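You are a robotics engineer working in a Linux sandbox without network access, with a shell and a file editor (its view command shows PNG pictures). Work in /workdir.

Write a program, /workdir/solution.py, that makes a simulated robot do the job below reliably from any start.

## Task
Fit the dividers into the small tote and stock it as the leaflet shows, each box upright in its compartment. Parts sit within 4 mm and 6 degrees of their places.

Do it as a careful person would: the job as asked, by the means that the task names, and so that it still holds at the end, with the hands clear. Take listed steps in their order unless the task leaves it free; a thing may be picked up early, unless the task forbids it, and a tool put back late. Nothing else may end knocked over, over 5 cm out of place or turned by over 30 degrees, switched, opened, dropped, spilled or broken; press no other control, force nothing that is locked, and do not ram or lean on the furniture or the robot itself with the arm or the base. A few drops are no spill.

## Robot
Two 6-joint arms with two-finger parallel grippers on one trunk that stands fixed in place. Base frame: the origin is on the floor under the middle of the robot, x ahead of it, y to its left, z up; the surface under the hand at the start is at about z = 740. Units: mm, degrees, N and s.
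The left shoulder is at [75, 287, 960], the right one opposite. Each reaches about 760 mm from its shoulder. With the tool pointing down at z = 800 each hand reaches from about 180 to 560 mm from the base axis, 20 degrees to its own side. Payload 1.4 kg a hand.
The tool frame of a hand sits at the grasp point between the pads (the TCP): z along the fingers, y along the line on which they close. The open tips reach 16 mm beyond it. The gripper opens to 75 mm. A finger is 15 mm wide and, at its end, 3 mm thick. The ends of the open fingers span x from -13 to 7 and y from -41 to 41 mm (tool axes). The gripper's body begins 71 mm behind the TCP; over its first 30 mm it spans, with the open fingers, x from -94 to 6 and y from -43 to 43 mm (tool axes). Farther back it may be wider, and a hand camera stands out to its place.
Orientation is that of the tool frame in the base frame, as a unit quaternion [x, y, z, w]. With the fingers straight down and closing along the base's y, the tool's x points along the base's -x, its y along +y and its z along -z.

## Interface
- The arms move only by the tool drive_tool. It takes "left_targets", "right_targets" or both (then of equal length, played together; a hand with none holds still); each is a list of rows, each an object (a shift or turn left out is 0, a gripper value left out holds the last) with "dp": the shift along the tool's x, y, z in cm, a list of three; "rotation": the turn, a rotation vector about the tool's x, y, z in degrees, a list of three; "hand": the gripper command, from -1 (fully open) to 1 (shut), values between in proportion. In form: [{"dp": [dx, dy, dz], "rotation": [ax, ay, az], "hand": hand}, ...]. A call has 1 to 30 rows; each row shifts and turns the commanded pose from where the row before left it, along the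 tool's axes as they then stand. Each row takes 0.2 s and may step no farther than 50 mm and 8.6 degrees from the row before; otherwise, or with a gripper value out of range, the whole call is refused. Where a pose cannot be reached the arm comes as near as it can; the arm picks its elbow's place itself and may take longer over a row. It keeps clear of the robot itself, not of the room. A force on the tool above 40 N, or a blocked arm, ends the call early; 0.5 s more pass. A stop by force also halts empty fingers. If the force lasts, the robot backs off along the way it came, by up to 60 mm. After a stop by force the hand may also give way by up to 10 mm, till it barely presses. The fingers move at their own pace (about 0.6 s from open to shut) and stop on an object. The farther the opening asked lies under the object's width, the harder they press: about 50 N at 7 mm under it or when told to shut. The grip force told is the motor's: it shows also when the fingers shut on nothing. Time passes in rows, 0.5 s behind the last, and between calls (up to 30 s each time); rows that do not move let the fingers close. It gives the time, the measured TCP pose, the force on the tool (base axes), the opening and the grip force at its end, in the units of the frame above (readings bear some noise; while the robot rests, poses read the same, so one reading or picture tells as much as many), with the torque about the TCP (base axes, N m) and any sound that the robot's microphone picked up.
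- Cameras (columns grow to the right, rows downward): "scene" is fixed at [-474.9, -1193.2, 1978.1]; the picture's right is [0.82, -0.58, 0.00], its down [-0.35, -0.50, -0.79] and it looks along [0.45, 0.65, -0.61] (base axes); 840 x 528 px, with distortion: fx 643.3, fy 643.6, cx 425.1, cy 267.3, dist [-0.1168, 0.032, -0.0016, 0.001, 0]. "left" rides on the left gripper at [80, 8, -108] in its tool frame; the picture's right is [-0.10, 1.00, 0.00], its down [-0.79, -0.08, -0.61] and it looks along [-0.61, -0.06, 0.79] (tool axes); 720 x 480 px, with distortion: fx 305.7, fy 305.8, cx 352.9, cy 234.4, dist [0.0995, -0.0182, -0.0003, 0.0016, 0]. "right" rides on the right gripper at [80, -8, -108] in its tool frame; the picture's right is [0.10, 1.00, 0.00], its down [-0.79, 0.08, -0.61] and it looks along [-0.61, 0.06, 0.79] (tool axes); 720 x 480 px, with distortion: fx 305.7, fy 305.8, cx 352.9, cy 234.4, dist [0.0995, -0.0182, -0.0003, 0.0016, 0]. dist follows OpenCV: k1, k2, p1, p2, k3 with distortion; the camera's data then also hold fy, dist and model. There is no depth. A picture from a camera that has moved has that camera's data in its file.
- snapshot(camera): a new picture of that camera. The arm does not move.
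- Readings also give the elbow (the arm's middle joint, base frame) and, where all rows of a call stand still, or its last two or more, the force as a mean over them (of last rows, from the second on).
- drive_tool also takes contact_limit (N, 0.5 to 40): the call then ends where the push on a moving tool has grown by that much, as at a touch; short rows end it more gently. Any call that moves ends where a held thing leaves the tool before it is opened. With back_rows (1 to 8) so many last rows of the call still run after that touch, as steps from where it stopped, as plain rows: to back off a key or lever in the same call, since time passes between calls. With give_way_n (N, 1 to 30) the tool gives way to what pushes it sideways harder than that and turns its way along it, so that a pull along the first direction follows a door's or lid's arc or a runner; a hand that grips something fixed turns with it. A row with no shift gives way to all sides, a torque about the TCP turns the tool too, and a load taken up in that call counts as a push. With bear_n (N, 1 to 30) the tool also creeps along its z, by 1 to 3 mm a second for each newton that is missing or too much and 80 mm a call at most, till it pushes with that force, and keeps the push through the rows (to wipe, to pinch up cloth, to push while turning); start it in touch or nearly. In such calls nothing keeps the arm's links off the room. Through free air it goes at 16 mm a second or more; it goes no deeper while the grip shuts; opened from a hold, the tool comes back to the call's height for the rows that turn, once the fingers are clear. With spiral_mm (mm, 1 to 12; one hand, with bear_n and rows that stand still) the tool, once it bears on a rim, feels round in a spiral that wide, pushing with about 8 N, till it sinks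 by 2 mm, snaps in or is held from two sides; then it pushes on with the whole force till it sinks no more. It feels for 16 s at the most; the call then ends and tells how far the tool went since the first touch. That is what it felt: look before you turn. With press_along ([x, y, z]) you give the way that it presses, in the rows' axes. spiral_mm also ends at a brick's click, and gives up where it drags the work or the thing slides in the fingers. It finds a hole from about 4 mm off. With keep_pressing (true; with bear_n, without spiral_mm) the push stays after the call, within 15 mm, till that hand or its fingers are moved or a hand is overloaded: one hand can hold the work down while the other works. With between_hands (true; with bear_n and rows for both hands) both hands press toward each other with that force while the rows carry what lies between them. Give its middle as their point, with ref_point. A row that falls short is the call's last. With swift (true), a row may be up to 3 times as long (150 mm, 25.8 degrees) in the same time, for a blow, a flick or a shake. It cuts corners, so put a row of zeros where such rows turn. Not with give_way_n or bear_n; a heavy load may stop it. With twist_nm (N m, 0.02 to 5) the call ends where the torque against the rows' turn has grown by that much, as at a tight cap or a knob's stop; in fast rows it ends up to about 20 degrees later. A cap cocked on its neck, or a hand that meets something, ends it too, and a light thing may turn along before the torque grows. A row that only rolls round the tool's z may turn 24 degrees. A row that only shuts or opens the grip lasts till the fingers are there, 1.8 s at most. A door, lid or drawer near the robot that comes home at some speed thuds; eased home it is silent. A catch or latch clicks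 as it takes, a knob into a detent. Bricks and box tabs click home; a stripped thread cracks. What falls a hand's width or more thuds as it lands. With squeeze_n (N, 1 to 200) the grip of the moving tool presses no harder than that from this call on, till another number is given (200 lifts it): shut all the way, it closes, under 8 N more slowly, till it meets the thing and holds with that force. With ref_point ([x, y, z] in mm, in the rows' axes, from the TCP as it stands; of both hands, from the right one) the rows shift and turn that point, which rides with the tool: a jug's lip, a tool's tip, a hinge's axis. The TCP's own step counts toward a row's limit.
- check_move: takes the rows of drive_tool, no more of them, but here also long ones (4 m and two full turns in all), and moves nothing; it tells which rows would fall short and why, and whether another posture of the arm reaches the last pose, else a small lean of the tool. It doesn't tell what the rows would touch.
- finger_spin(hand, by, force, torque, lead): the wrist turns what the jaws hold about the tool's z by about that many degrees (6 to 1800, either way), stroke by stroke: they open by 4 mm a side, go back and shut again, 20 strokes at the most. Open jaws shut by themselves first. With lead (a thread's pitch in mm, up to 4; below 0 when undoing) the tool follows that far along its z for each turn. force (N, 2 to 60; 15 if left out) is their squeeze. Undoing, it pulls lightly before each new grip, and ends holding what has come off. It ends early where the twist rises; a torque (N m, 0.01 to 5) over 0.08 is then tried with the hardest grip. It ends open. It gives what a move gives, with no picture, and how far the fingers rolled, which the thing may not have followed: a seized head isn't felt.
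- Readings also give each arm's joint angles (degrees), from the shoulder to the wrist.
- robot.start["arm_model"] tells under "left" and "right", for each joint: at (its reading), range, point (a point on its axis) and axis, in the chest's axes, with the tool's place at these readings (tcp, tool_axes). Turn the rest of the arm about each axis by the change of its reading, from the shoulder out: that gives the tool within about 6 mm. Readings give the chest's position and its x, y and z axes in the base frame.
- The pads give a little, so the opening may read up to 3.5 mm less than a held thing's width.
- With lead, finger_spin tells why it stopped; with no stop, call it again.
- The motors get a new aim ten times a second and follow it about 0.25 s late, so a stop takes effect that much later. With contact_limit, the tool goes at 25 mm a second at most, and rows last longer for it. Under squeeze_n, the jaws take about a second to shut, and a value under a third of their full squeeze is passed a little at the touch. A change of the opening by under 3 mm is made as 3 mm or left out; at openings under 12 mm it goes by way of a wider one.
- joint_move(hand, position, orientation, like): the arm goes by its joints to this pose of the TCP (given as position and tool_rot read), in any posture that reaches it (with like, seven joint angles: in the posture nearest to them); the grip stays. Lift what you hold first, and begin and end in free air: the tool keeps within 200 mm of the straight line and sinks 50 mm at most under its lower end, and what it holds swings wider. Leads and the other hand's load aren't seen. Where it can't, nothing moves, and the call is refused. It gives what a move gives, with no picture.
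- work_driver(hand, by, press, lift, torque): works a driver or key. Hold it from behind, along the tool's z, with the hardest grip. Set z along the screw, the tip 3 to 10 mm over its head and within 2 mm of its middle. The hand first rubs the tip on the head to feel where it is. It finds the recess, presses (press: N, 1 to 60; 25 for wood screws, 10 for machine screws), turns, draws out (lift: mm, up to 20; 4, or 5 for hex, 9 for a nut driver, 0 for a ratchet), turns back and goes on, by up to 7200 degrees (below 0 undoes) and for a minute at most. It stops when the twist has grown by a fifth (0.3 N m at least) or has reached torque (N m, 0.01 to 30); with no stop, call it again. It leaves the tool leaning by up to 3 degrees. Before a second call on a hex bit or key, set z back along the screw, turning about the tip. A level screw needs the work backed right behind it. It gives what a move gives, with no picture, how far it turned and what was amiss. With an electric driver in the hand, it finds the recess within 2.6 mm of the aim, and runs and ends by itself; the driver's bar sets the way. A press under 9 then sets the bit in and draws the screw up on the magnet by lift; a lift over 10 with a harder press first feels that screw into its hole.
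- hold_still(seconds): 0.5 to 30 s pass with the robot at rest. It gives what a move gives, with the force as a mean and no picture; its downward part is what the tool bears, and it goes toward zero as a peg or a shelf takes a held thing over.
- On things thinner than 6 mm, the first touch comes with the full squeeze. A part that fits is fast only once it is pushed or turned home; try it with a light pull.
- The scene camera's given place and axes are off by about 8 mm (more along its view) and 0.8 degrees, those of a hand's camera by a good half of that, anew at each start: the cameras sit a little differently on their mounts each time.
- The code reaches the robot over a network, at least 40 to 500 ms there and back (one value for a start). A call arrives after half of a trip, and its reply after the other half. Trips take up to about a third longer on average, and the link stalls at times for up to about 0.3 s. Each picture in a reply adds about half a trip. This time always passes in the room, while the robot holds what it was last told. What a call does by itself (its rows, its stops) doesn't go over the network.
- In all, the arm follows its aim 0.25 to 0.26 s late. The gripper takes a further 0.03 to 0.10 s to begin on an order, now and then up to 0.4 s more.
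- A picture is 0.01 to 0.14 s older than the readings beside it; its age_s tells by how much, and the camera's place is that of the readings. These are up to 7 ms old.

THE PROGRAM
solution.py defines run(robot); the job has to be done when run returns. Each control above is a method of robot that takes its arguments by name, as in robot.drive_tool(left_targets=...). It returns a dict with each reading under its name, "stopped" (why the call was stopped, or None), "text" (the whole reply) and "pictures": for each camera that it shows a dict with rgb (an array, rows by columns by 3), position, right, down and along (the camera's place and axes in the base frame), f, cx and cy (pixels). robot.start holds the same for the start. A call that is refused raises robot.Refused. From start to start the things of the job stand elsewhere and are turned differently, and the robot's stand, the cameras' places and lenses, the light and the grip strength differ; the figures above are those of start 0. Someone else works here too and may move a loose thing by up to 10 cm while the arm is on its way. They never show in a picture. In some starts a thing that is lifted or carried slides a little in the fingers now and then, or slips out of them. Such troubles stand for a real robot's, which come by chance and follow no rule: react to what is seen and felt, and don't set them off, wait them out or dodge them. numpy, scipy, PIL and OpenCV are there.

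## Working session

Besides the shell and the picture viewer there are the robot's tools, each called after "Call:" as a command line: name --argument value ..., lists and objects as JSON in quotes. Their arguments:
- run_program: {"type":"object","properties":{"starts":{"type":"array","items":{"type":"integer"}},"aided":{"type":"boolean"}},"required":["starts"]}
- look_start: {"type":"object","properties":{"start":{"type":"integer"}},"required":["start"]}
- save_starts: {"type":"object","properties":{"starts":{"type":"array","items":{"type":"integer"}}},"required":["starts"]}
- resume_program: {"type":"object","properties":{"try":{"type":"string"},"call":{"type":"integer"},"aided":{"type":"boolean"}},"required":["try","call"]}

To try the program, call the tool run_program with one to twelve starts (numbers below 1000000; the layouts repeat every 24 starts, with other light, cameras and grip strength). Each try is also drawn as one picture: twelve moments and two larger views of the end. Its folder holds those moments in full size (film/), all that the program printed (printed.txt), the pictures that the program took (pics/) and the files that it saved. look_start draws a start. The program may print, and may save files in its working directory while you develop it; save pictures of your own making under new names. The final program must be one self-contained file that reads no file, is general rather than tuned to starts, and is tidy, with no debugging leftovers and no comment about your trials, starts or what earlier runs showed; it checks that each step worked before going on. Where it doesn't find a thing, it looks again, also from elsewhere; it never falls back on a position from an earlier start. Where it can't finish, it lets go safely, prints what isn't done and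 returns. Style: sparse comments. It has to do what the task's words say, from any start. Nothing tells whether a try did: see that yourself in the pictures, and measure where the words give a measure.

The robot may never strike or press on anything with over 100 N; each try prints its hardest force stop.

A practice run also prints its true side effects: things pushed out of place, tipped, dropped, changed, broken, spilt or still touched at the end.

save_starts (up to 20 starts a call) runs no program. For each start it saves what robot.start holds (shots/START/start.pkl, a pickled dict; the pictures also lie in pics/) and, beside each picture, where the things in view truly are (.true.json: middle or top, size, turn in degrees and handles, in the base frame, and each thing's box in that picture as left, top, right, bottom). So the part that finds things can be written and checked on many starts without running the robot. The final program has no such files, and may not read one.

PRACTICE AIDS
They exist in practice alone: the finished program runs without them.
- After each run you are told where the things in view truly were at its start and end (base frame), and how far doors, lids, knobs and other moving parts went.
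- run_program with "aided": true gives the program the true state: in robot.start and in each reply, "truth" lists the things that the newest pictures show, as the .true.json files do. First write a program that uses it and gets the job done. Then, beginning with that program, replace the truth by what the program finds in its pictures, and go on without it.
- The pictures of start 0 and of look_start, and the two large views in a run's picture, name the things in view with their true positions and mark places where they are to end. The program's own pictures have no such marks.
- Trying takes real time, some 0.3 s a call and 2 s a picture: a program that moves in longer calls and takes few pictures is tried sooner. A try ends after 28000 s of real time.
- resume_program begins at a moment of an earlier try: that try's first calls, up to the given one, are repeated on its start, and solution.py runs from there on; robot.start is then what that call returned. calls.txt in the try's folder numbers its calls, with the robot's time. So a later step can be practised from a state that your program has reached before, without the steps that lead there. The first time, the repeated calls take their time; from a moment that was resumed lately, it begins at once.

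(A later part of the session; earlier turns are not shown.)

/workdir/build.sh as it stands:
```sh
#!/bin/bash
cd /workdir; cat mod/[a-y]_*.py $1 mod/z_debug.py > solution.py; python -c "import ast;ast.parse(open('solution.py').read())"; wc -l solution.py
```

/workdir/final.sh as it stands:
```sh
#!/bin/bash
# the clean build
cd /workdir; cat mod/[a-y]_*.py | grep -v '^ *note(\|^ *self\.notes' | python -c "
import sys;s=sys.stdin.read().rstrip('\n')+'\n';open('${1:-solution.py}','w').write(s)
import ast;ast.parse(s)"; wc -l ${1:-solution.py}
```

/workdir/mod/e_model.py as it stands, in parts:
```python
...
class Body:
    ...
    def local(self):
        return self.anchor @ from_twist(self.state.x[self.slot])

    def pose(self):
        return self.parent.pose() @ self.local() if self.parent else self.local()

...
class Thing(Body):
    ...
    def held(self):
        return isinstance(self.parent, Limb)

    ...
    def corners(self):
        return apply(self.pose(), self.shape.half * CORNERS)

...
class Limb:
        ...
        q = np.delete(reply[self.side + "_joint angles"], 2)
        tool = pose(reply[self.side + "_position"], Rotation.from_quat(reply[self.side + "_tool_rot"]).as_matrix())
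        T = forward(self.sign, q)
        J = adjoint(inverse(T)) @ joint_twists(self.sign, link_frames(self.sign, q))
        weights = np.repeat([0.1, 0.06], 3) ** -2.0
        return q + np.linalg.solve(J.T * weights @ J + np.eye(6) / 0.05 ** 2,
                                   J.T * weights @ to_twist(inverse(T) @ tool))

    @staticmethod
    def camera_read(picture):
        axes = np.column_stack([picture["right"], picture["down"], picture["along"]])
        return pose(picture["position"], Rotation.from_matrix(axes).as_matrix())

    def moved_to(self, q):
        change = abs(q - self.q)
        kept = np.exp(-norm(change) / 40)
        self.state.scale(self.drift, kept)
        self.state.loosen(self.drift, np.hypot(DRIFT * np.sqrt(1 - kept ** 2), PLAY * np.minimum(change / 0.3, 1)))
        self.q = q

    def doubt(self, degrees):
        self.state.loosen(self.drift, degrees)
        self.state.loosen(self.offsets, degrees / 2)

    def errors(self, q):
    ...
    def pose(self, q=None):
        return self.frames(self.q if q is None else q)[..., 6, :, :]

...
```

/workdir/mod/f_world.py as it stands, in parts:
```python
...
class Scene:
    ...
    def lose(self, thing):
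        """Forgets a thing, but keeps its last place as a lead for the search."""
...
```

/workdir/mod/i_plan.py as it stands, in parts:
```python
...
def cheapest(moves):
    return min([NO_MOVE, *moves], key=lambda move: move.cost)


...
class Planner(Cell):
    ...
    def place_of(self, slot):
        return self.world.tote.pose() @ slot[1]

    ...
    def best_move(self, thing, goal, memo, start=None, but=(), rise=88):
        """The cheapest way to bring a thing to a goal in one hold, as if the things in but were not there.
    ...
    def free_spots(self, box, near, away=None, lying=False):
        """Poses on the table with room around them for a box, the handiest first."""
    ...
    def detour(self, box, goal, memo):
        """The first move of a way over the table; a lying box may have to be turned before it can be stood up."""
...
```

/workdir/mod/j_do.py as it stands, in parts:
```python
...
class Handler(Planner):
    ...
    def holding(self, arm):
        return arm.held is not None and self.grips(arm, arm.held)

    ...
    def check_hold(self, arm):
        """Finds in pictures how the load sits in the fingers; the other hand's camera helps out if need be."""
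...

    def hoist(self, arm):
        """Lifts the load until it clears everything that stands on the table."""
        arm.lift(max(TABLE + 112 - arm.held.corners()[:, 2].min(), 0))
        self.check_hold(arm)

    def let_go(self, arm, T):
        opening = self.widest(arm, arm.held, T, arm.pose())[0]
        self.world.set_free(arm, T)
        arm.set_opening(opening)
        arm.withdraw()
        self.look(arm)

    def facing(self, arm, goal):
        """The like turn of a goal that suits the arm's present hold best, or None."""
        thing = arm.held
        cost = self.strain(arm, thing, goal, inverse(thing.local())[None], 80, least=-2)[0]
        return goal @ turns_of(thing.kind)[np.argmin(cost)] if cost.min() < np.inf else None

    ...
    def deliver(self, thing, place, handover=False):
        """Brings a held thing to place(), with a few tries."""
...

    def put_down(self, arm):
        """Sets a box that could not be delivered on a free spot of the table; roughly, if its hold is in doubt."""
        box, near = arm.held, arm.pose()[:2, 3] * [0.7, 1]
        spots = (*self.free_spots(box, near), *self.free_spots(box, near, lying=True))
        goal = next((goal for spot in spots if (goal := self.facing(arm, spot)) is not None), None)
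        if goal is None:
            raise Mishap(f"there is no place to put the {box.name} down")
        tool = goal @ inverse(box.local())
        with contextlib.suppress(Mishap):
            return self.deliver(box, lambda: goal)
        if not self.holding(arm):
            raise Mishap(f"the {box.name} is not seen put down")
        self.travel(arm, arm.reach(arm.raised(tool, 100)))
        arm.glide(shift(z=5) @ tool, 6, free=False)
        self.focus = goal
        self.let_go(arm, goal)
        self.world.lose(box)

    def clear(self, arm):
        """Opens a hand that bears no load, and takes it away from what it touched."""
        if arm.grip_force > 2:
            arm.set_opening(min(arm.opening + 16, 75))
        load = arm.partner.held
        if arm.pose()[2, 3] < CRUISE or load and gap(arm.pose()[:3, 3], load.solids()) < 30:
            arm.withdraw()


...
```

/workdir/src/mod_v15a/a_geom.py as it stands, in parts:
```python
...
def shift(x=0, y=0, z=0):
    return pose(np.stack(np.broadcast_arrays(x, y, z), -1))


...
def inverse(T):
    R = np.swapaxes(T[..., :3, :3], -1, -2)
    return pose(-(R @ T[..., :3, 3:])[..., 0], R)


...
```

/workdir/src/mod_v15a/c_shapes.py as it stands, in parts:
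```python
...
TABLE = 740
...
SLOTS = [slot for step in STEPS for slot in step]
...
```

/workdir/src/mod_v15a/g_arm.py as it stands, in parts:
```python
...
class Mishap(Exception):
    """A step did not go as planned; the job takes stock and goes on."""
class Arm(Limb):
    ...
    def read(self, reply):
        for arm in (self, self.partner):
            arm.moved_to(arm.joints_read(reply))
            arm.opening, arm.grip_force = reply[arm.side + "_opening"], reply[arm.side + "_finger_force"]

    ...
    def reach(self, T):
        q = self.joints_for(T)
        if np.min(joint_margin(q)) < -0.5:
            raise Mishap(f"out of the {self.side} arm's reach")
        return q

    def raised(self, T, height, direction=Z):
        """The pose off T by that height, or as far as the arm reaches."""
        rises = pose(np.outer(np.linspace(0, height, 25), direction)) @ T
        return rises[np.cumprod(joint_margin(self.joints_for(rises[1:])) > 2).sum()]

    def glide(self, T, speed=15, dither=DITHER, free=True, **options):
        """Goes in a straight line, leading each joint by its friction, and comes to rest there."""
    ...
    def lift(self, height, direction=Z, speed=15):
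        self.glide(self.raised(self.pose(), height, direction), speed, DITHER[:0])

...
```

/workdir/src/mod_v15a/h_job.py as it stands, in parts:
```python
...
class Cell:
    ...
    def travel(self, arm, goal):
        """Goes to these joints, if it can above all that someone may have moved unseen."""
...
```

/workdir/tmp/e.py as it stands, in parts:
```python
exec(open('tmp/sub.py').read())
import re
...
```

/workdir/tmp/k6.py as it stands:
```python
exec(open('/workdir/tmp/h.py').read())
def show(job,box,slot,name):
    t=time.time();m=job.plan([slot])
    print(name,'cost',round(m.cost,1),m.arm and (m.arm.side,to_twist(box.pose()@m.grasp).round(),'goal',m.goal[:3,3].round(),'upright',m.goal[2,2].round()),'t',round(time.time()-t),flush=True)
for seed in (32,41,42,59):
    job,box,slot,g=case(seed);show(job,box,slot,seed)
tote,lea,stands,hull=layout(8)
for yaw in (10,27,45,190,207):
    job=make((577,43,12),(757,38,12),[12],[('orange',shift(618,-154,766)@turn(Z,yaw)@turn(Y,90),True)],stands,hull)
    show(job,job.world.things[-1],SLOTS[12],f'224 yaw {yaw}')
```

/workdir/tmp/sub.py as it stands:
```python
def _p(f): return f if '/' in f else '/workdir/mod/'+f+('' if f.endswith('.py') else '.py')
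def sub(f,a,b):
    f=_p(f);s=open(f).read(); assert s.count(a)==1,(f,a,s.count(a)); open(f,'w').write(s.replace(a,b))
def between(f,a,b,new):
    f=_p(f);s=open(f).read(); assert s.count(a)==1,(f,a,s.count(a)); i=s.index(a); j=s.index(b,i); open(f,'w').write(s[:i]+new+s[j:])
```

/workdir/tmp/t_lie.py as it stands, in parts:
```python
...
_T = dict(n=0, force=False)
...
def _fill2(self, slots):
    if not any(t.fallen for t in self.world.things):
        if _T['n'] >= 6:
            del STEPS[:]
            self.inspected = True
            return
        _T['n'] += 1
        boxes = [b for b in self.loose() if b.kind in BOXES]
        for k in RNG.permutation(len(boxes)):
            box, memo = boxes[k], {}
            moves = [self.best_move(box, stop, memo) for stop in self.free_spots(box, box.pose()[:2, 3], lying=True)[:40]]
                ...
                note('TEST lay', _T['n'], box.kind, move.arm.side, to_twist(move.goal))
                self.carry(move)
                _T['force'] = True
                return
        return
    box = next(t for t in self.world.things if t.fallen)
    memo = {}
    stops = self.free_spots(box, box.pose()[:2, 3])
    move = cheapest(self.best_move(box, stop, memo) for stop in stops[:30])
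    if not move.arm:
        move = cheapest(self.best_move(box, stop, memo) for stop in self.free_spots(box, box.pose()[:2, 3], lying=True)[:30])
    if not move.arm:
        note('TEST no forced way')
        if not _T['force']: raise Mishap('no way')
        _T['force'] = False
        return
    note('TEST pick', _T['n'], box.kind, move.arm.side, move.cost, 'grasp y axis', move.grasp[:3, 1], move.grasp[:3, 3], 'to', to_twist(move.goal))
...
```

```bash
cd /workdir && python - <<'E'
exec(open('tmp/sub.py').read())
between('j_do','    def put_down(self','    def clear(self','''    def resting_place(self, arm):
        """A free spot of the table on which the held box can be set."""
        box, near = arm.held, arm.pose()[:2, 3] * [0.7, 1]
        for spot in (*self.free_spots(box, near), *self.free_spots(box, near, lying=True)):
            goal = self.facing(arm, spot)
            if goal is not None:
                return goal
        raise Mishap(f"there is no place to put the {box.name} down")

    def put_down(self, arm):
        """Sets a box that could not be delivered on the table; roughly, if its hold stays in doubt."""
        box, goal = arm.held, self.resting_place(arm)
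        try:
            self.deliver(box, lambda: goal)
        except Mishap:
            if not self.holding(arm):
                raise
            self.lift_clear(arm)
            self.focus = goal = self.resting_place(arm)
            tool = shift(z=5) @ goal @ inverse(box.local())
            self.travel(arm, arm.reach(arm.raised(tool, 100)))
            arm.glide(tool, 6, free=False)
            self.let_go(arm, goal)
            self.world.lose(box)

''')
sub('j_do','''    def hoist(self, arm):
        """Lifts the load until it clears everything that stands on the table."""
        arm.lift(max(TABLE + 112 - arm.held.corners()[:, 2].min(), 0))
        self.check_hold(arm)
''','''    @staticmethod
    def lift_clear(arm):
        """Lifts the load until it clears everything that stands on the table."""
        arm.lift(max(TABLE + 112 - arm.held.corners()[:, 2].min(), 0))

    def hoist(self, arm):
        self.lift_clear(arm)
        self.check_hold(arm)
''')
# test harness: also exercise the rough put-down
s=open('tmp/t_lie.py').read()
s=s.replace("_T['n'] >= 6","_T['n'] >= 4")
s+='''
_set_box = Handler.set_box


def _set_box2(self, arm, goal, from_above=True):
    if _T['n'] == 2 and _T['force'] and _T.setdefault('fails', 0) < 6:
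        _T['fails'] += 1
        raise Mishap('TEST failure')
    return _set_box(self, arm, goal, from_above)


Handler.set_box = _set_box2
'''
s=s.replace("move = cheapest(self.best_move(box, stop, memo) for stop in stops[:30])","move = self.detour(box, self.place_of(SLOTS[-1]), memo)")
open('tmp/t_lie.py','w').write(s)
E
time python tmp/k6.py; ./build.sh tmp/t_lie.py
```

```text
32 cost 115.4 ('right', array([ 508., -164.,  766.,  -37.,  131.,   15.]), 'goal', array([ 395., -170.,  766.]), 'upright', np.float64(0.0)) t 15
41 cost 109.8 ('right', array([ 580., -229.,  779., -106.,   84.,   27.]), 'goal', array([ 335., -230.,  766.]), 'upright', np.float64(0.0)) t 30
42 cost 24.9 ('right', array([ 549., -204.,  780.,   27.,  169.,   -2.]), 'goal', array([ 320., -290.,  766.]), 'upright', np.float64(0.0)) t 7
59 cost 111.0 ('right', array([ 612., -284.,  779.,   63.,  151.,   19.]), 'goal', array([ 365., -305.,  766.]), 'upright', np.float64(0.0)) t 31
224 yaw 10 cost 29.2 ('right', array([ 590., -159.,  780.,  -14.,  161.,    2.]), 'goal', array([ 425., -140.,  766.]), 'upright', np.float64(0.0)) t 7
224 yaw 27 cost 17.7 ('right', array([ 611., -157.,  780.,  -30.,  123.,   15.]), 'goal', array([ 365., -170.,  766.]), 'upright', np.float64(0.0)) t 6
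224 yaw 45 cost 17.2 ('right', array([ 613., -159.,  766.,  -52.,  126.,   22.]), 'goal', array([ 350., -185.,  766.]), 'upright', np.float64(0.0)) t 7
224 yaw 190 cost 28.2 ('right', array([ 590., -159.,  780.,  -14.,  161.,    2.]), 'goal', array([ 380., -170.,  766.]), 'upright', np.float64(0.0)) t 3
224 yaw 207 cost 20.8 ('right', array([ 611., -157.,  780.,  -30.,  123.,   15.]), 'goal', array([ 365., -155.,  784.]), 'upright', np.float64(1.0)) t 2
2584 solution.py
real	1m47.624s
user	1m43.088s
sys	0m4.483s
```

Call:
run_program --starts '[0,13,20]' --aided true

```text
start 0: the program ran to its end; ended at 1381 s after 443 calls; force stops 0; side effects: none; picture: runs/034_start0/film.png
truly, at the start (base frame, mm): small tote middle [454.0, -41.0, 775.0], turned 90.0 degrees; long divider middle [186.0, -32.0, 776.0], turned -91.0 degrees; long divider middle [230.0, -33.0, 776.0], turned -91.0 degrees; short divider middle [358.0, 251.0, 776.0], turned -82.0 degrees; short divider middle [401.0, 257.0, 776.0], turned -82.0 degrees; short divider middle [445.0, 263.0, 776.0], turned -82.0 degrees; candle bulb box middle [204.0, -234.0, 788.0], turned 155.0 degrees; candle bulb box middle [629.0, 240.0, 788.0], turned 171.0 degrees; gauze box middle [285.0, -278.0, 787.0], turned -3.0 degrees; loose tea box middle [294.0, -73.0, 786.0], turned -171.0 degrees; hand cream box middle [430.0, -327.0, 784.0], turned 92.0 degrees; ear plug box middle [549.0, -481.0, 783.0], turned 164.0 degrees; loose tea box middle [272.0, 449.0, 786.0], turned -160.0 degrees; hand cream box middle [389.0, -258.0, 784.0], turned -94.0 degrees; ear plug box middle [348.0, -418.0, 783.0], turned 125.0 degrees; small battery box middle [602.0, -359.0, 782.0], turned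 -41.0 degrees
truly, at the end (base frame, mm): small tote middle [454.0, -41.0, 775.0], turned 90.0 degrees; long divider middle [186.0, -32.0, 776.0], turned -91.0 degrees; long divider middle [230.0, -33.0, 776.0], turned -91.0 degrees; short divider middle [358.0, 251.0, 776.0], turned -82.0 degrees; short divider middle [402.0, 251.0, 776.0], turned -82.0 degrees; short divider middle [445.0, 263.0, 776.0], turned -82.0 degrees; candle bulb box middle [204.0, -234.0, 788.0], turned 155.0 degrees; candle bulb box middle [629.0, 240.0, 788.0], turned 171.0 degrees; gauze box middle [285.0, -278.0, 787.0], turned -3.0 degrees; loose tea box middle [289.0, 70.0, 786.0], turned 169.0 degrees; hand cream box middle [484.0, -345.0, 784.0], turned 157.0 degrees; ear plug box middle [549.0, -481.0, 783.0], turned 164.0 degrees; loose tea box middle [245.0, 193.0, 786.0], turned 0.0 degrees; hand cream box middle [390.0, -257.0, 784.0], turned -93.0 degrees; ear plug box middle [348.0, -418.0, 783.0], turned 125.0 degrees; small battery box middle [602.0, -359.0, 782.0], turned -41.0 degrees
left arm: stopped in row 5 (left hand): the held thing left the tool; the commanded pose is now the measured one
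TEST failure
there is no place to put the red box down
Not in place: long divider, long divider, short divider, short divider, short divider, blue box, blue box, pink box, red box, orange box, purple box, red box, orange box, purple box, green box, green box
pictures 164 calls 443 sim 1380.6 real 1089

start 13: the program ran to its end; ended at 1221 s after 438 calls; force stops 0; side effects: none; picture: runs/034_start13/film.png
truly, at the start (base frame, mm): small tote middle [550.0, -47.0, 775.0], turned -90.0 degrees; long divider middle [336.0, -67.0, 776.0], turned -101.0 degrees; long divider middle [379.0, -76.0, 776.0], turned -101.0 degrees; short divider middle [566.0, 290.0, 776.0], turned -116.0 degrees; short divider middle [606.0, 270.0, 776.0], turned -116.0 degrees; short divider middle [645.0, 251.0, 776.0], turned -116.0 degrees; candle bulb box middle [650.0, -350.0, 788.0], turned 160.0 degrees; candle bulb box middle [404.0, 177.0, 788.0], turned -92.0 degrees; gauze box middle [648.0, -258.0, 787.0], turned 55.0 degrees; loose tea box middle [459.0, -258.0, 786.0], turned 98.0 degrees; hand cream box middle [520.0, -412.0, 784.0], turned -76.0 degrees; ear plug box middle [528.0, -574.0, 783.0], turned 90.0 degrees; loose tea box middle [427.0, 268.0, 786.0], turned 72.0 degrees; hand cream box middle [395.0, -354.0, 784.0], turned 49.0 degrees; ear plug box middle [360.0, -582.0, 783.0], turned 16.0 degrees; small battery box middle [361.0, -464.0, 782.0], turned 120.0 degrees
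truly, at the end (base frame, mm): small tote middle [550.0, -47.0, 775.0], turned -90.0 degrees; long divider middle [336.0, -67.0, 776.0], turned -101.0 degrees; long divider middle [381.0, -68.0, 776.0], turned -101.0 degrees; short divider middle [566.0, 290.0, 776.0], turned -116.0 degrees; short divider middle [606.0, 270.0, 776.0], turned -116.0 degrees; short divider middle [645.0, 251.0, 776.0], turned -116.0 degrees; candle bulb box middle [650.0, -350.0, 788.0], turned 160.0 degrees; candle bulb box middle [404.0, 177.0, 788.0], turned -92.0 degrees; gauze box middle [648.0, -258.0, 787.0], turned 55.0 degrees; loose tea box middle [459.0, -258.0, 786.0], turned 98.0 degrees; hand cream box middle [520.0, -412.0, 784.0], turned -76.0 degrees; ear plug box middle [528.0, -574.0, 783.0], turned 90.0 degrees; loose tea box middle [427.0, 268.0, 786.0], turned 72.0 degrees; hand cream box middle [439.0, -348.0, 784.0], turned 142.0 degrees; ear plug box middle [407.0, -553.0, 783.0], turned -90.0 degrees; small battery box middle [360.0, -449.0, 782.0], turned -115.0 degrees
right arm: stopped in row 6 (right hand): the held thing left the tool; the commanded pose is now the measured one
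the purple box does not go down to its place
right arm: stopped in row 4 (right hand): the held thing left the tool; the commanded pose is now the measured one
right arm: stopped in row 4 (right hand): the held thing left the tool; the commanded pose is now the measured one
Not in place: long divider, long divider, short divider, short divider, short divider, blue box, blue box, pink box, red box, orange box, purple box, red box, orange box, purple box, green box, green box
pictures 157 calls 438 sim 1221.0 real 819

start 20: the program ran to its end; ended at 882 s after 313 calls; force stops 0; side effects: none; picture: runs/034_start20/film.png
truly, at the start (base frame, mm): small tote middle [464.0, 103.0, 775.0], turned -88.0 degrees; long divider middle [231.0, 113.0, 776.0], turned -85.0 degrees; long divider middle [275.0, 117.0, 776.0], turned -85.0 degrees; short divider middle [381.0, 385.0, 776.0], turned -87.0 degrees; short divider middle [425.0, 387.0, 776.0], turned -87.0 degrees; short divider middle [469.0, 389.0, 776.0], turned -87.0 degrees; candle bulb box middle [634.0, -295.0, 788.0], turned -116.0 degrees; candle bulb box middle [560.0, 353.0, 788.0], turned 104.0 degrees; gauze box middle [393.0, -458.0, 787.0], turned 9.0 degrees; loose tea box middle [509.0, -115.0, 786.0], turned 47.0 degrees; hand cream box middle [365.0, -242.0, 784.0], turned 48.0 degrees; ear plug box middle [254.0, -148.0, 783.0], turned -22.0 degrees; loose tea box middle [240.0, 335.0, 786.0], turned 24.0 degrees; hand cream box middle [244.0, -303.0, 784.0], turned -57.0 degrees; ear plug box middle [522.0, -259.0, 783.0], turned -129.0 degrees; small battery box middle [443.0, -363.0, 782.0], turned -130.0 degrees
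truly, at the end (base frame, mm): small tote middle [464.0, 103.0, 775.0], turned -88.0 degrees; long divider middle [231.0, 113.0, 776.0], turned -85.0 degrees; long divider middle [275.0, 117.0, 776.0], turned -85.0 degrees; short divider middle [381.0, 385.0, 776.0], turned -87.0 degrees; short divider middle [425.0, 387.0, 776.0], turned -87.0 degrees; short divider middle [469.0, 389.0, 776.0], turned -87.0 degrees; candle bulb box middle [634.0, -295.0, 788.0], turned -116.0 degrees; candle bulb box middle [560.0, 353.0, 788.0], turned 104.0 degrees; gauze box middle [324.0, -375.0, 787.0], turned 177.0 degrees; loose tea box middle [509.0, -115.0, 786.0], turned 47.0 degrees; hand cream box middle [407.0, -208.0, 784.0], turned 2.0 degrees; ear plug box middle [254.0, -148.0, 783.0], turned -22.0 degrees; loose tea box middle [240.0, 335.0, 786.0], turned 24.0 degrees; hand cream box middle [244.0, -303.0, 784.0], turned -57.0 degrees; ear plug box middle [522.0, -259.0, 783.0], turned -129.0 degrees; small battery box middle [457.0, -358.0, 782.0], turned -129.0 degrees
TEST failure
Not in place: long divider, long divider, short divider, short divider, short divider, blue box, blue box, pink box, red box, orange box, purple box, red box, orange box, purple box, green box, green box
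pictures 117 calls 313 sim 881.5 real 637
```

```bash
cd /workdir; for s in 0 13 20; do echo == $s; grep -E "TEST|MISHAP|RETRY|grip|SET|STOPPED|SOUND|BUG" runs/034_start$s/log.txt | cut -c1-150 | sed 's/stopped in row.*left the tool.*/LEFT/'; done
```

```text
== 0
[ 10] TEST lay 1 red left [275.   370.   766.   -63.59  72.74  63.59]
[ 13] grip 51.0
[ 20] SET [ 0.31  0.89 -1.42 -0.06 -0.1  -0.17]
[ 21] TEST pick 1 red left 109.0 grasp y axis [ 0.    0.96 -0.29] [ 0.   -1.89  5.95] to [ 290.    430.    766.   -101.59   40.9   101.59]
[ 24] grip 51.1
[ 27] STOPPED LEFT
[ 27] RETRY <run_path>.Mishap: left arm: LEFT
[ 27] MISHAP left arm: LEFT
[ 30] TEST pick 1 red left 109.0 grasp y axis [ 0.96 -0.   -0.29] [ 1.89 -0.    5.39] to [260.   280.   766.   -82.41  59.74  82.41]
[ 34] grip 52.6
[ 40] SET [ 0.14  1.58 -0.36  2.03  2.57  0.85]
[ 40] TEST done [261.61 280.15 766.14 -53.18 -75.01 -54.53]
[ 40] TEST pick 1 red left 19.6 grasp y axis [0. 1. 0.] [0.   0.   7.66] to [ 245.    190.    786.     -0.     -0.   -179.22]
[ 43] grip 51.0
[ 49] SET [1.28 0.5  0.   0.   0.   0.27]
[ 49] TEST done [244.49 191.27 786.     0.     0.    91.05]
[ 49] TEST lay 2 red left [290.   430.   766.    10.06  89.59 -10.06]
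[ 52] grip 51.0
[ 60] SET [ 0.18 -0.06  1.23  0.41  0.3   0.67]
[ 61] TEST pick 2 red left 109.88 grasp y axis [0.31 0.95 0.  ] [-13.31   4.33  -7.66] to [275.   430.   766.   -75.4   65.12  75.4 ]
[ 64] grip 58.9
[ 65] RETRY <run_path>.Mishap: TEST failure
[ 66] RETRY <run_path>.Mishap: TEST failure
[ 67] RETRY <run_path>.Mishap: TEST failure
[ 67] MISHAP TEST failure 
[ 67] MISHAP there is no place to put the red box down 
[ 68] RETRY <run_path>.Mishap: TEST failure
[ 69] RETRY <run_path>.Mishap: TEST failure
[ 70] RETRY <run_path>.Mishap: TEST failure
[ 75] TEST pick 2 red left 109.76 grasp y axis [-0.95  0.31  0.  ] [ -4.33 -13.31  -6.85] to [290.   415.   766.   -78.8   62.59  78.8 ]
[ 78] grip 59.8
[ 84] SET [-0.89  1.39 -1.41 -0.01 -0.27  0.05]
[ 84] TEST done [288.96 413.32 766.89 -78.56  62.45  79.  ]
[ 84] TEST pick 2 red left 18.78 grasp y axis [0. 1. 0.] [ 0.    0.   19.67] to [290.    70.   786.     0.     0.    79.79]
[ 87] grip 51.0
[ 93] SET [ 1.29 -0.37  0.    0.    0.   -0.44]
[ 93] TEST done [ 289.4    68.8   786.     -0.     -0.   -100.65]
[ 93] TEST lay 3 orange right [ 500.   -275.    766.     79.91   61.74  -79.91]
[ 96] grip 51.2
[102] SET [-0.29 -0.34  1.37 -0.25  0.18 -0.07]
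[103] TEST pick 3 orange right 109.46 grasp y axis [-0.   -0.96 -0.29] [-0.   -1.65 20.6 ] to [ 485.   -365.    766.     93.72   49.45  -93.72]
[106] grip 52.2
[113] SET [-0.21  1.92  0.82  2.61 -0.3  -0.11]
[113] TEST done [ 482.95 -364.59  765.79   45.59  -81.67   45.2 ]
[113] TEST pick 3 orange right 17.52 grasp y axis [0. 1. 0.] [0.   0.   6.85] to [ 485.   -380.    766.    -67.34   70.5    67.34]
[116] grip 51.2
[123] SET [-0.14 -0.01 -0.2  -0.1  -0.23  0.33]
[123] TEST done [ 484.98 -380.2   765.86  -71.6   -67.89  -70.93]
[123] TEST pick 3 orange right 18.14 grasp y axis [0. 1. 0.] [0.   0.   6.85] to [ 500.   -305.    784.      0.      0.    161.24]
[126] grip 51.2
[132] SET [ 0.77 -0.98  0.    0.    0.    0.26]
[132] TEST done [ 498.82 -305.42  784.     -0.     -0.   -108.51]
[132] TEST lay 4 orange right [ 455.   -365.    766.    -45.98   81.22   45.98]
[135] grip 51.2
[141] SET [-0.22 -0.09 -1.24  0.16 -0.11 -0.09]
[141] TEST pick 4 orange right 110.4 grasp y axis [0.31 0.95 0.  ] [-13.31   4.33  -4.16] to [ 455.   -380.    766.    -54.45   77.54   54.45]
[144] grip 60.2
[153] SET [ 0.03  3.82  0.68 -3.31 -0.17 -0.41]
[153] TEST done [ 451.64 -378.07  765.97  -57.09   75.93   56.7 ]
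[153] TEST pick 4 orange right 22.17 grasp y axis [-0. -1.  0.] [ 0.    0.   30.16] to [ 485.  -350.   784.    -0.    -0.  -112.9]
[156] grip 51.2
[162] SET [-4.43  0.66  0.    0.    0.    0.15]
[162] TEST done [ 487.33 -346.17  784.     -0.     -0.   -112.75]
== 13
[ 17] TEST lay 1 orange right [ 365.   -365.    766.    -91.93   51.22   91.93]
[ 20] grip 51.3
[ 26] SET [ 0.05  0.04 -0.41  0.13 -0.12  0.03]
[ 27] TEST pick 1 orange right 111.01 grasp y axis [0.   0.96 0.29] [0.   1.89 5.95] to [ 365.   -350.    784.      0.      0.    -68.42]
[ 30] grip 52.0
[ 30] STOPPED LEFT
[ 30] RETRY <run_path>.Mishap: right arm: LEFT
[ 30] MISHAP right arm: LEFT
[ 33] TEST pick 1 orange right 110.84 grasp y axis [ 0.96 -0.   -0.29] [ 2.22 -0.    2.01] to [ 365.  -365.   766.   -79.7   61.9   79.7]
[ 36] grip 54.2
[ 45] SET [ 0.19  0.4   0.07  1.05 -0.26  0.3 ]
[ 45] TEST done [ 365.37 -364.83  766.19  -58.16  -75.91  -57.5 ]
[ 45] TEST pick 1 orange right 18.89 grasp y axis [-0. -1.  0.] [0.   0.   5.67] to [ 335.   -335.    784.      0.      0.     51.89]
[ 48] grip 51.3
[ 55] SET [-2.05 -0.25  0.    0.    0.   -0.18]
[ 55] TEST done [ 333.93 -336.77  784.      0.      0.     51.71]
[ 55] TEST lay 2 purple right [ 395.   -560.    766.     74.65   65.66  -74.65]
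[ 59] grip 50.5
[ 65] RETRY <run_path>.Mishap: the purple box does not go down to its place
[ 65] RETRY <run_path>.Mishap: right arm: right hand out of reach, approached as far as the arm can
[ 71] RETRY <run_path>.Mishap: the purple box does not go down to its place
[ 71] MISHAP the purple box does not go down to its place 
[ 71] RETRY <run_path>.Mishap: right arm: right hand out of reach, approached as far as the arm can
[ 80] SET [-1.18  1.17  0.    0.    0.    0.11]
[ 81] TEST lay 3 purple right [ 395.   -560.    766.    115.41   22.12 -115.41]
[ 84] grip 50.5
[ 90] SET [ 0.97  0.53  1.04  0.25 -0.48  0.17]
[ 91] TEST pick 3 purple right 110.01 grasp y axis [ 0.    0.96 -0.29] [ 0.   -1.89  5.95] to [ 380.   -560.    766.    112.46   26.62 -112.46]
[ 94] grip 51.2
[100] SET [ 1.82 -0.2   0.09  0.77  0.39 -0.29]
[100] TEST done [ 379.82 -559.86  764.18  113.38   26.33 -112.75]
[100] TEST pick 3 purple right 19.04 grasp y axis [0. 1. 0.] [ 0.    0.   19.67] to [ 380.  -560.   783.     0.     0.    -0.7]
[103] grip 50.7
[111] SET [-1.    0.48  0.    0.    0.   -0.53]
[111] TEST done [ 380.49 -559.    783.     -0.     -0.    -91.23]
[111] TEST lay 4 green right [ 365.   -440.    766.    104.38   37.54 -104.38]
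[114] grip 51.9
[123] SET [ 0.96  0.62 -0.44  0.2   1.97 -0.15]
[124] TEST pick 4 green right 110.6 grasp y axis [-0.31 -0.95  0.  ] [-13.31   4.33   2.34] to [ 380.   -455.    766.    121.96   10.85 -121.96]
[127] grip 60.9
[127] STOPPED LEFT
[127] RETRY <run_path>.Mishap: right arm: LEFT
[127] MISHAP right arm: LEFT
[130] TEST pick 4 green right 110.21 grasp y axis [ 0.95 -0.31  0.  ] [ -4.33 -13.31   4.16] to [ 365.   -455.    766.    127.1     0.39 -127.1 ]
[133] grip 61.5
[133] STOPPED LEFT
[133] RETRY <run_path>.Mishap: right arm: LEFT
[133] MISHAP right arm: LEFT
[136] TEST pick 4 green right 110.21 grasp y axis [ 0.95 -0.31  0.  ] [ -4.33 -13.31   4.16] to [ 380.   -455.    766.    125.65    3.53 -125.65]
[139] grip 61.4
[146] SET [-0.73  0.13  0.37 -0.51 -0.48 -0.53]
[146] TEST done [ 379.63 -454.9   765.27    2.56  -90.44    1.7 ]
[146] TEST pick 4 green right 21.48 grasp y axis [0. 1. 0.] [14.    0.   33.66] to [ 335.   -455.    782.      0.      0.     63.61]
[149] grip 52.0
[155] SET [0.39 0.18 0.   0.   0.   0.49]
[155] TEST done [ 334.99 -455.43  782.     -0.     -0.   -115.9 ]
== 20
[ 10] TEST lay 1 pink right [ 335.   -395.    766.     85.25   57.35  -85.25]
[ 13] grip 50.2
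[ 19] SET [-0.13 -0.76  0.6   0.02 -0.21  0.04]
[ 20] TEST pick 1 pink right 108.71 grasp y axis [-0.   -0.96 -0.29] [-0.   -1.65  6.6 ] to [ 320.   -380.    766.    100.46   42.2  -100.46]
[ 24] grip 51.7
[ 31] SET [-0.21  1.39  1.85  1.51 -0.16  0.05]
[ 31] TEST done [ 317.71 -380.34  765.79   36.82  -84.6    36.79]
[ 31] TEST pick 1 pink right 18.2 grasp y axis [0. 1. 0.] [0.   0.   6.85] to [ 320.   -380.    787.      0.      0.     85.81]
[ 34] grip 50.4
[ 40] SET [ 0.88 -0.11  0.    0.    0.   -0.1 ]
[ 40] TEST done [ 319.83 -380.87  787.     -0.     -0.    -94.29]
[ 40] TEST lay 2 green right [ 425.   -335.    766.     79.83   61.8   -79.83]
[ 43] grip 52.0
[ 49] SET [ 1.47 -0.18 -0.81  0.39 -0.01  0.35]
[ 50] TEST pick 2 green right 109.52 grasp y axis [-0.31 -0.95  0.  ] [-13.31   4.33   7.66] to [ 485.   -380.    766.     89.22   53.8   -89.22]
[ 53] grip 59.5
[ 54] RETRY <run_path>.Mishap: TEST failure
[ 55] RETRY <run_path>.Mishap: TEST failure
[ 56] RETRY <run_path>.Mishap: TEST failure
[ 56] MISHAP TEST failure 
[ 57] RETRY <run_path>.Mishap: TEST failure
[ 58] RETRY <run_path>.Mishap: TEST failure
[ 59] RETRY <run_path>.Mishap: TEST failure
[ 61] TEST lay 3 green right [ 470.  -395.   766.    63.5   72.8  -63.5]
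[ 65] grip 52.0
[ 71] SET [-0.88 -1.65 -0.33  0.12 -0.12  0.4 ]
[ 72] TEST pick 3 green right 109.0 grasp y axis [-0.   -0.96 -0.29] [-0.   -1.89  5.39] to [ 455.   -365.    766.     91.04   52.09  -91.04]
[ 75] grip 53.3
[ 82] SET [ 0.27  1.1   0.81  3.07 -0.25 -0.03]
[ 82] TEST done [ 453.64 -365.14  766.27   48.87  -80.31   48.63]
[ 82] TEST pick 3 green right 18.59 grasp y axis [-0. -1.  0.] [0.   0.   5.67] to [ 455.   -365.    782.     -0.     -0.   -129.64]
[ 86] grip 52.0
[ 95] SET [-1.63  0.03  0.    0.    0.   -0.27]
[ 95] TEST done [ 453.94 -366.24  782.      0.      0.     50.1 ]
[ 95] TEST lay 4 orange right [ 380.  -275.   766.   -40.    83.4   40. ]
[ 98] grip 51.2
[104] SET [ 0.32 -0.02  0.52 -0.04  0.28  0.  ]
[105] TEST pick 4 orange right 113.31 grasp y axis [0.31 0.95 0.  ] [-13.31   4.33  18.16] to [ 410.   -215.    784.      0.      0.     90.68]
[108] grip 59.3
[115] SET [-3.81 -0.53  0.    0.    0.    0.87]
[115] TEST done [ 406.2  -215.58  784.      0.      0.      1.55]
```

```bash
cd /workdir && cp -r mod src/mod_v15 && ./build.sh && ./final.sh tmp/clean.py && python tmp/unused.py tmp/clean.py; awk 'length>120' tmp/clean.py | head
```

```text
2515 solution.py
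2382 tmp/clean.py
unused def run
attrs never read set()
globals used once ['run']
```

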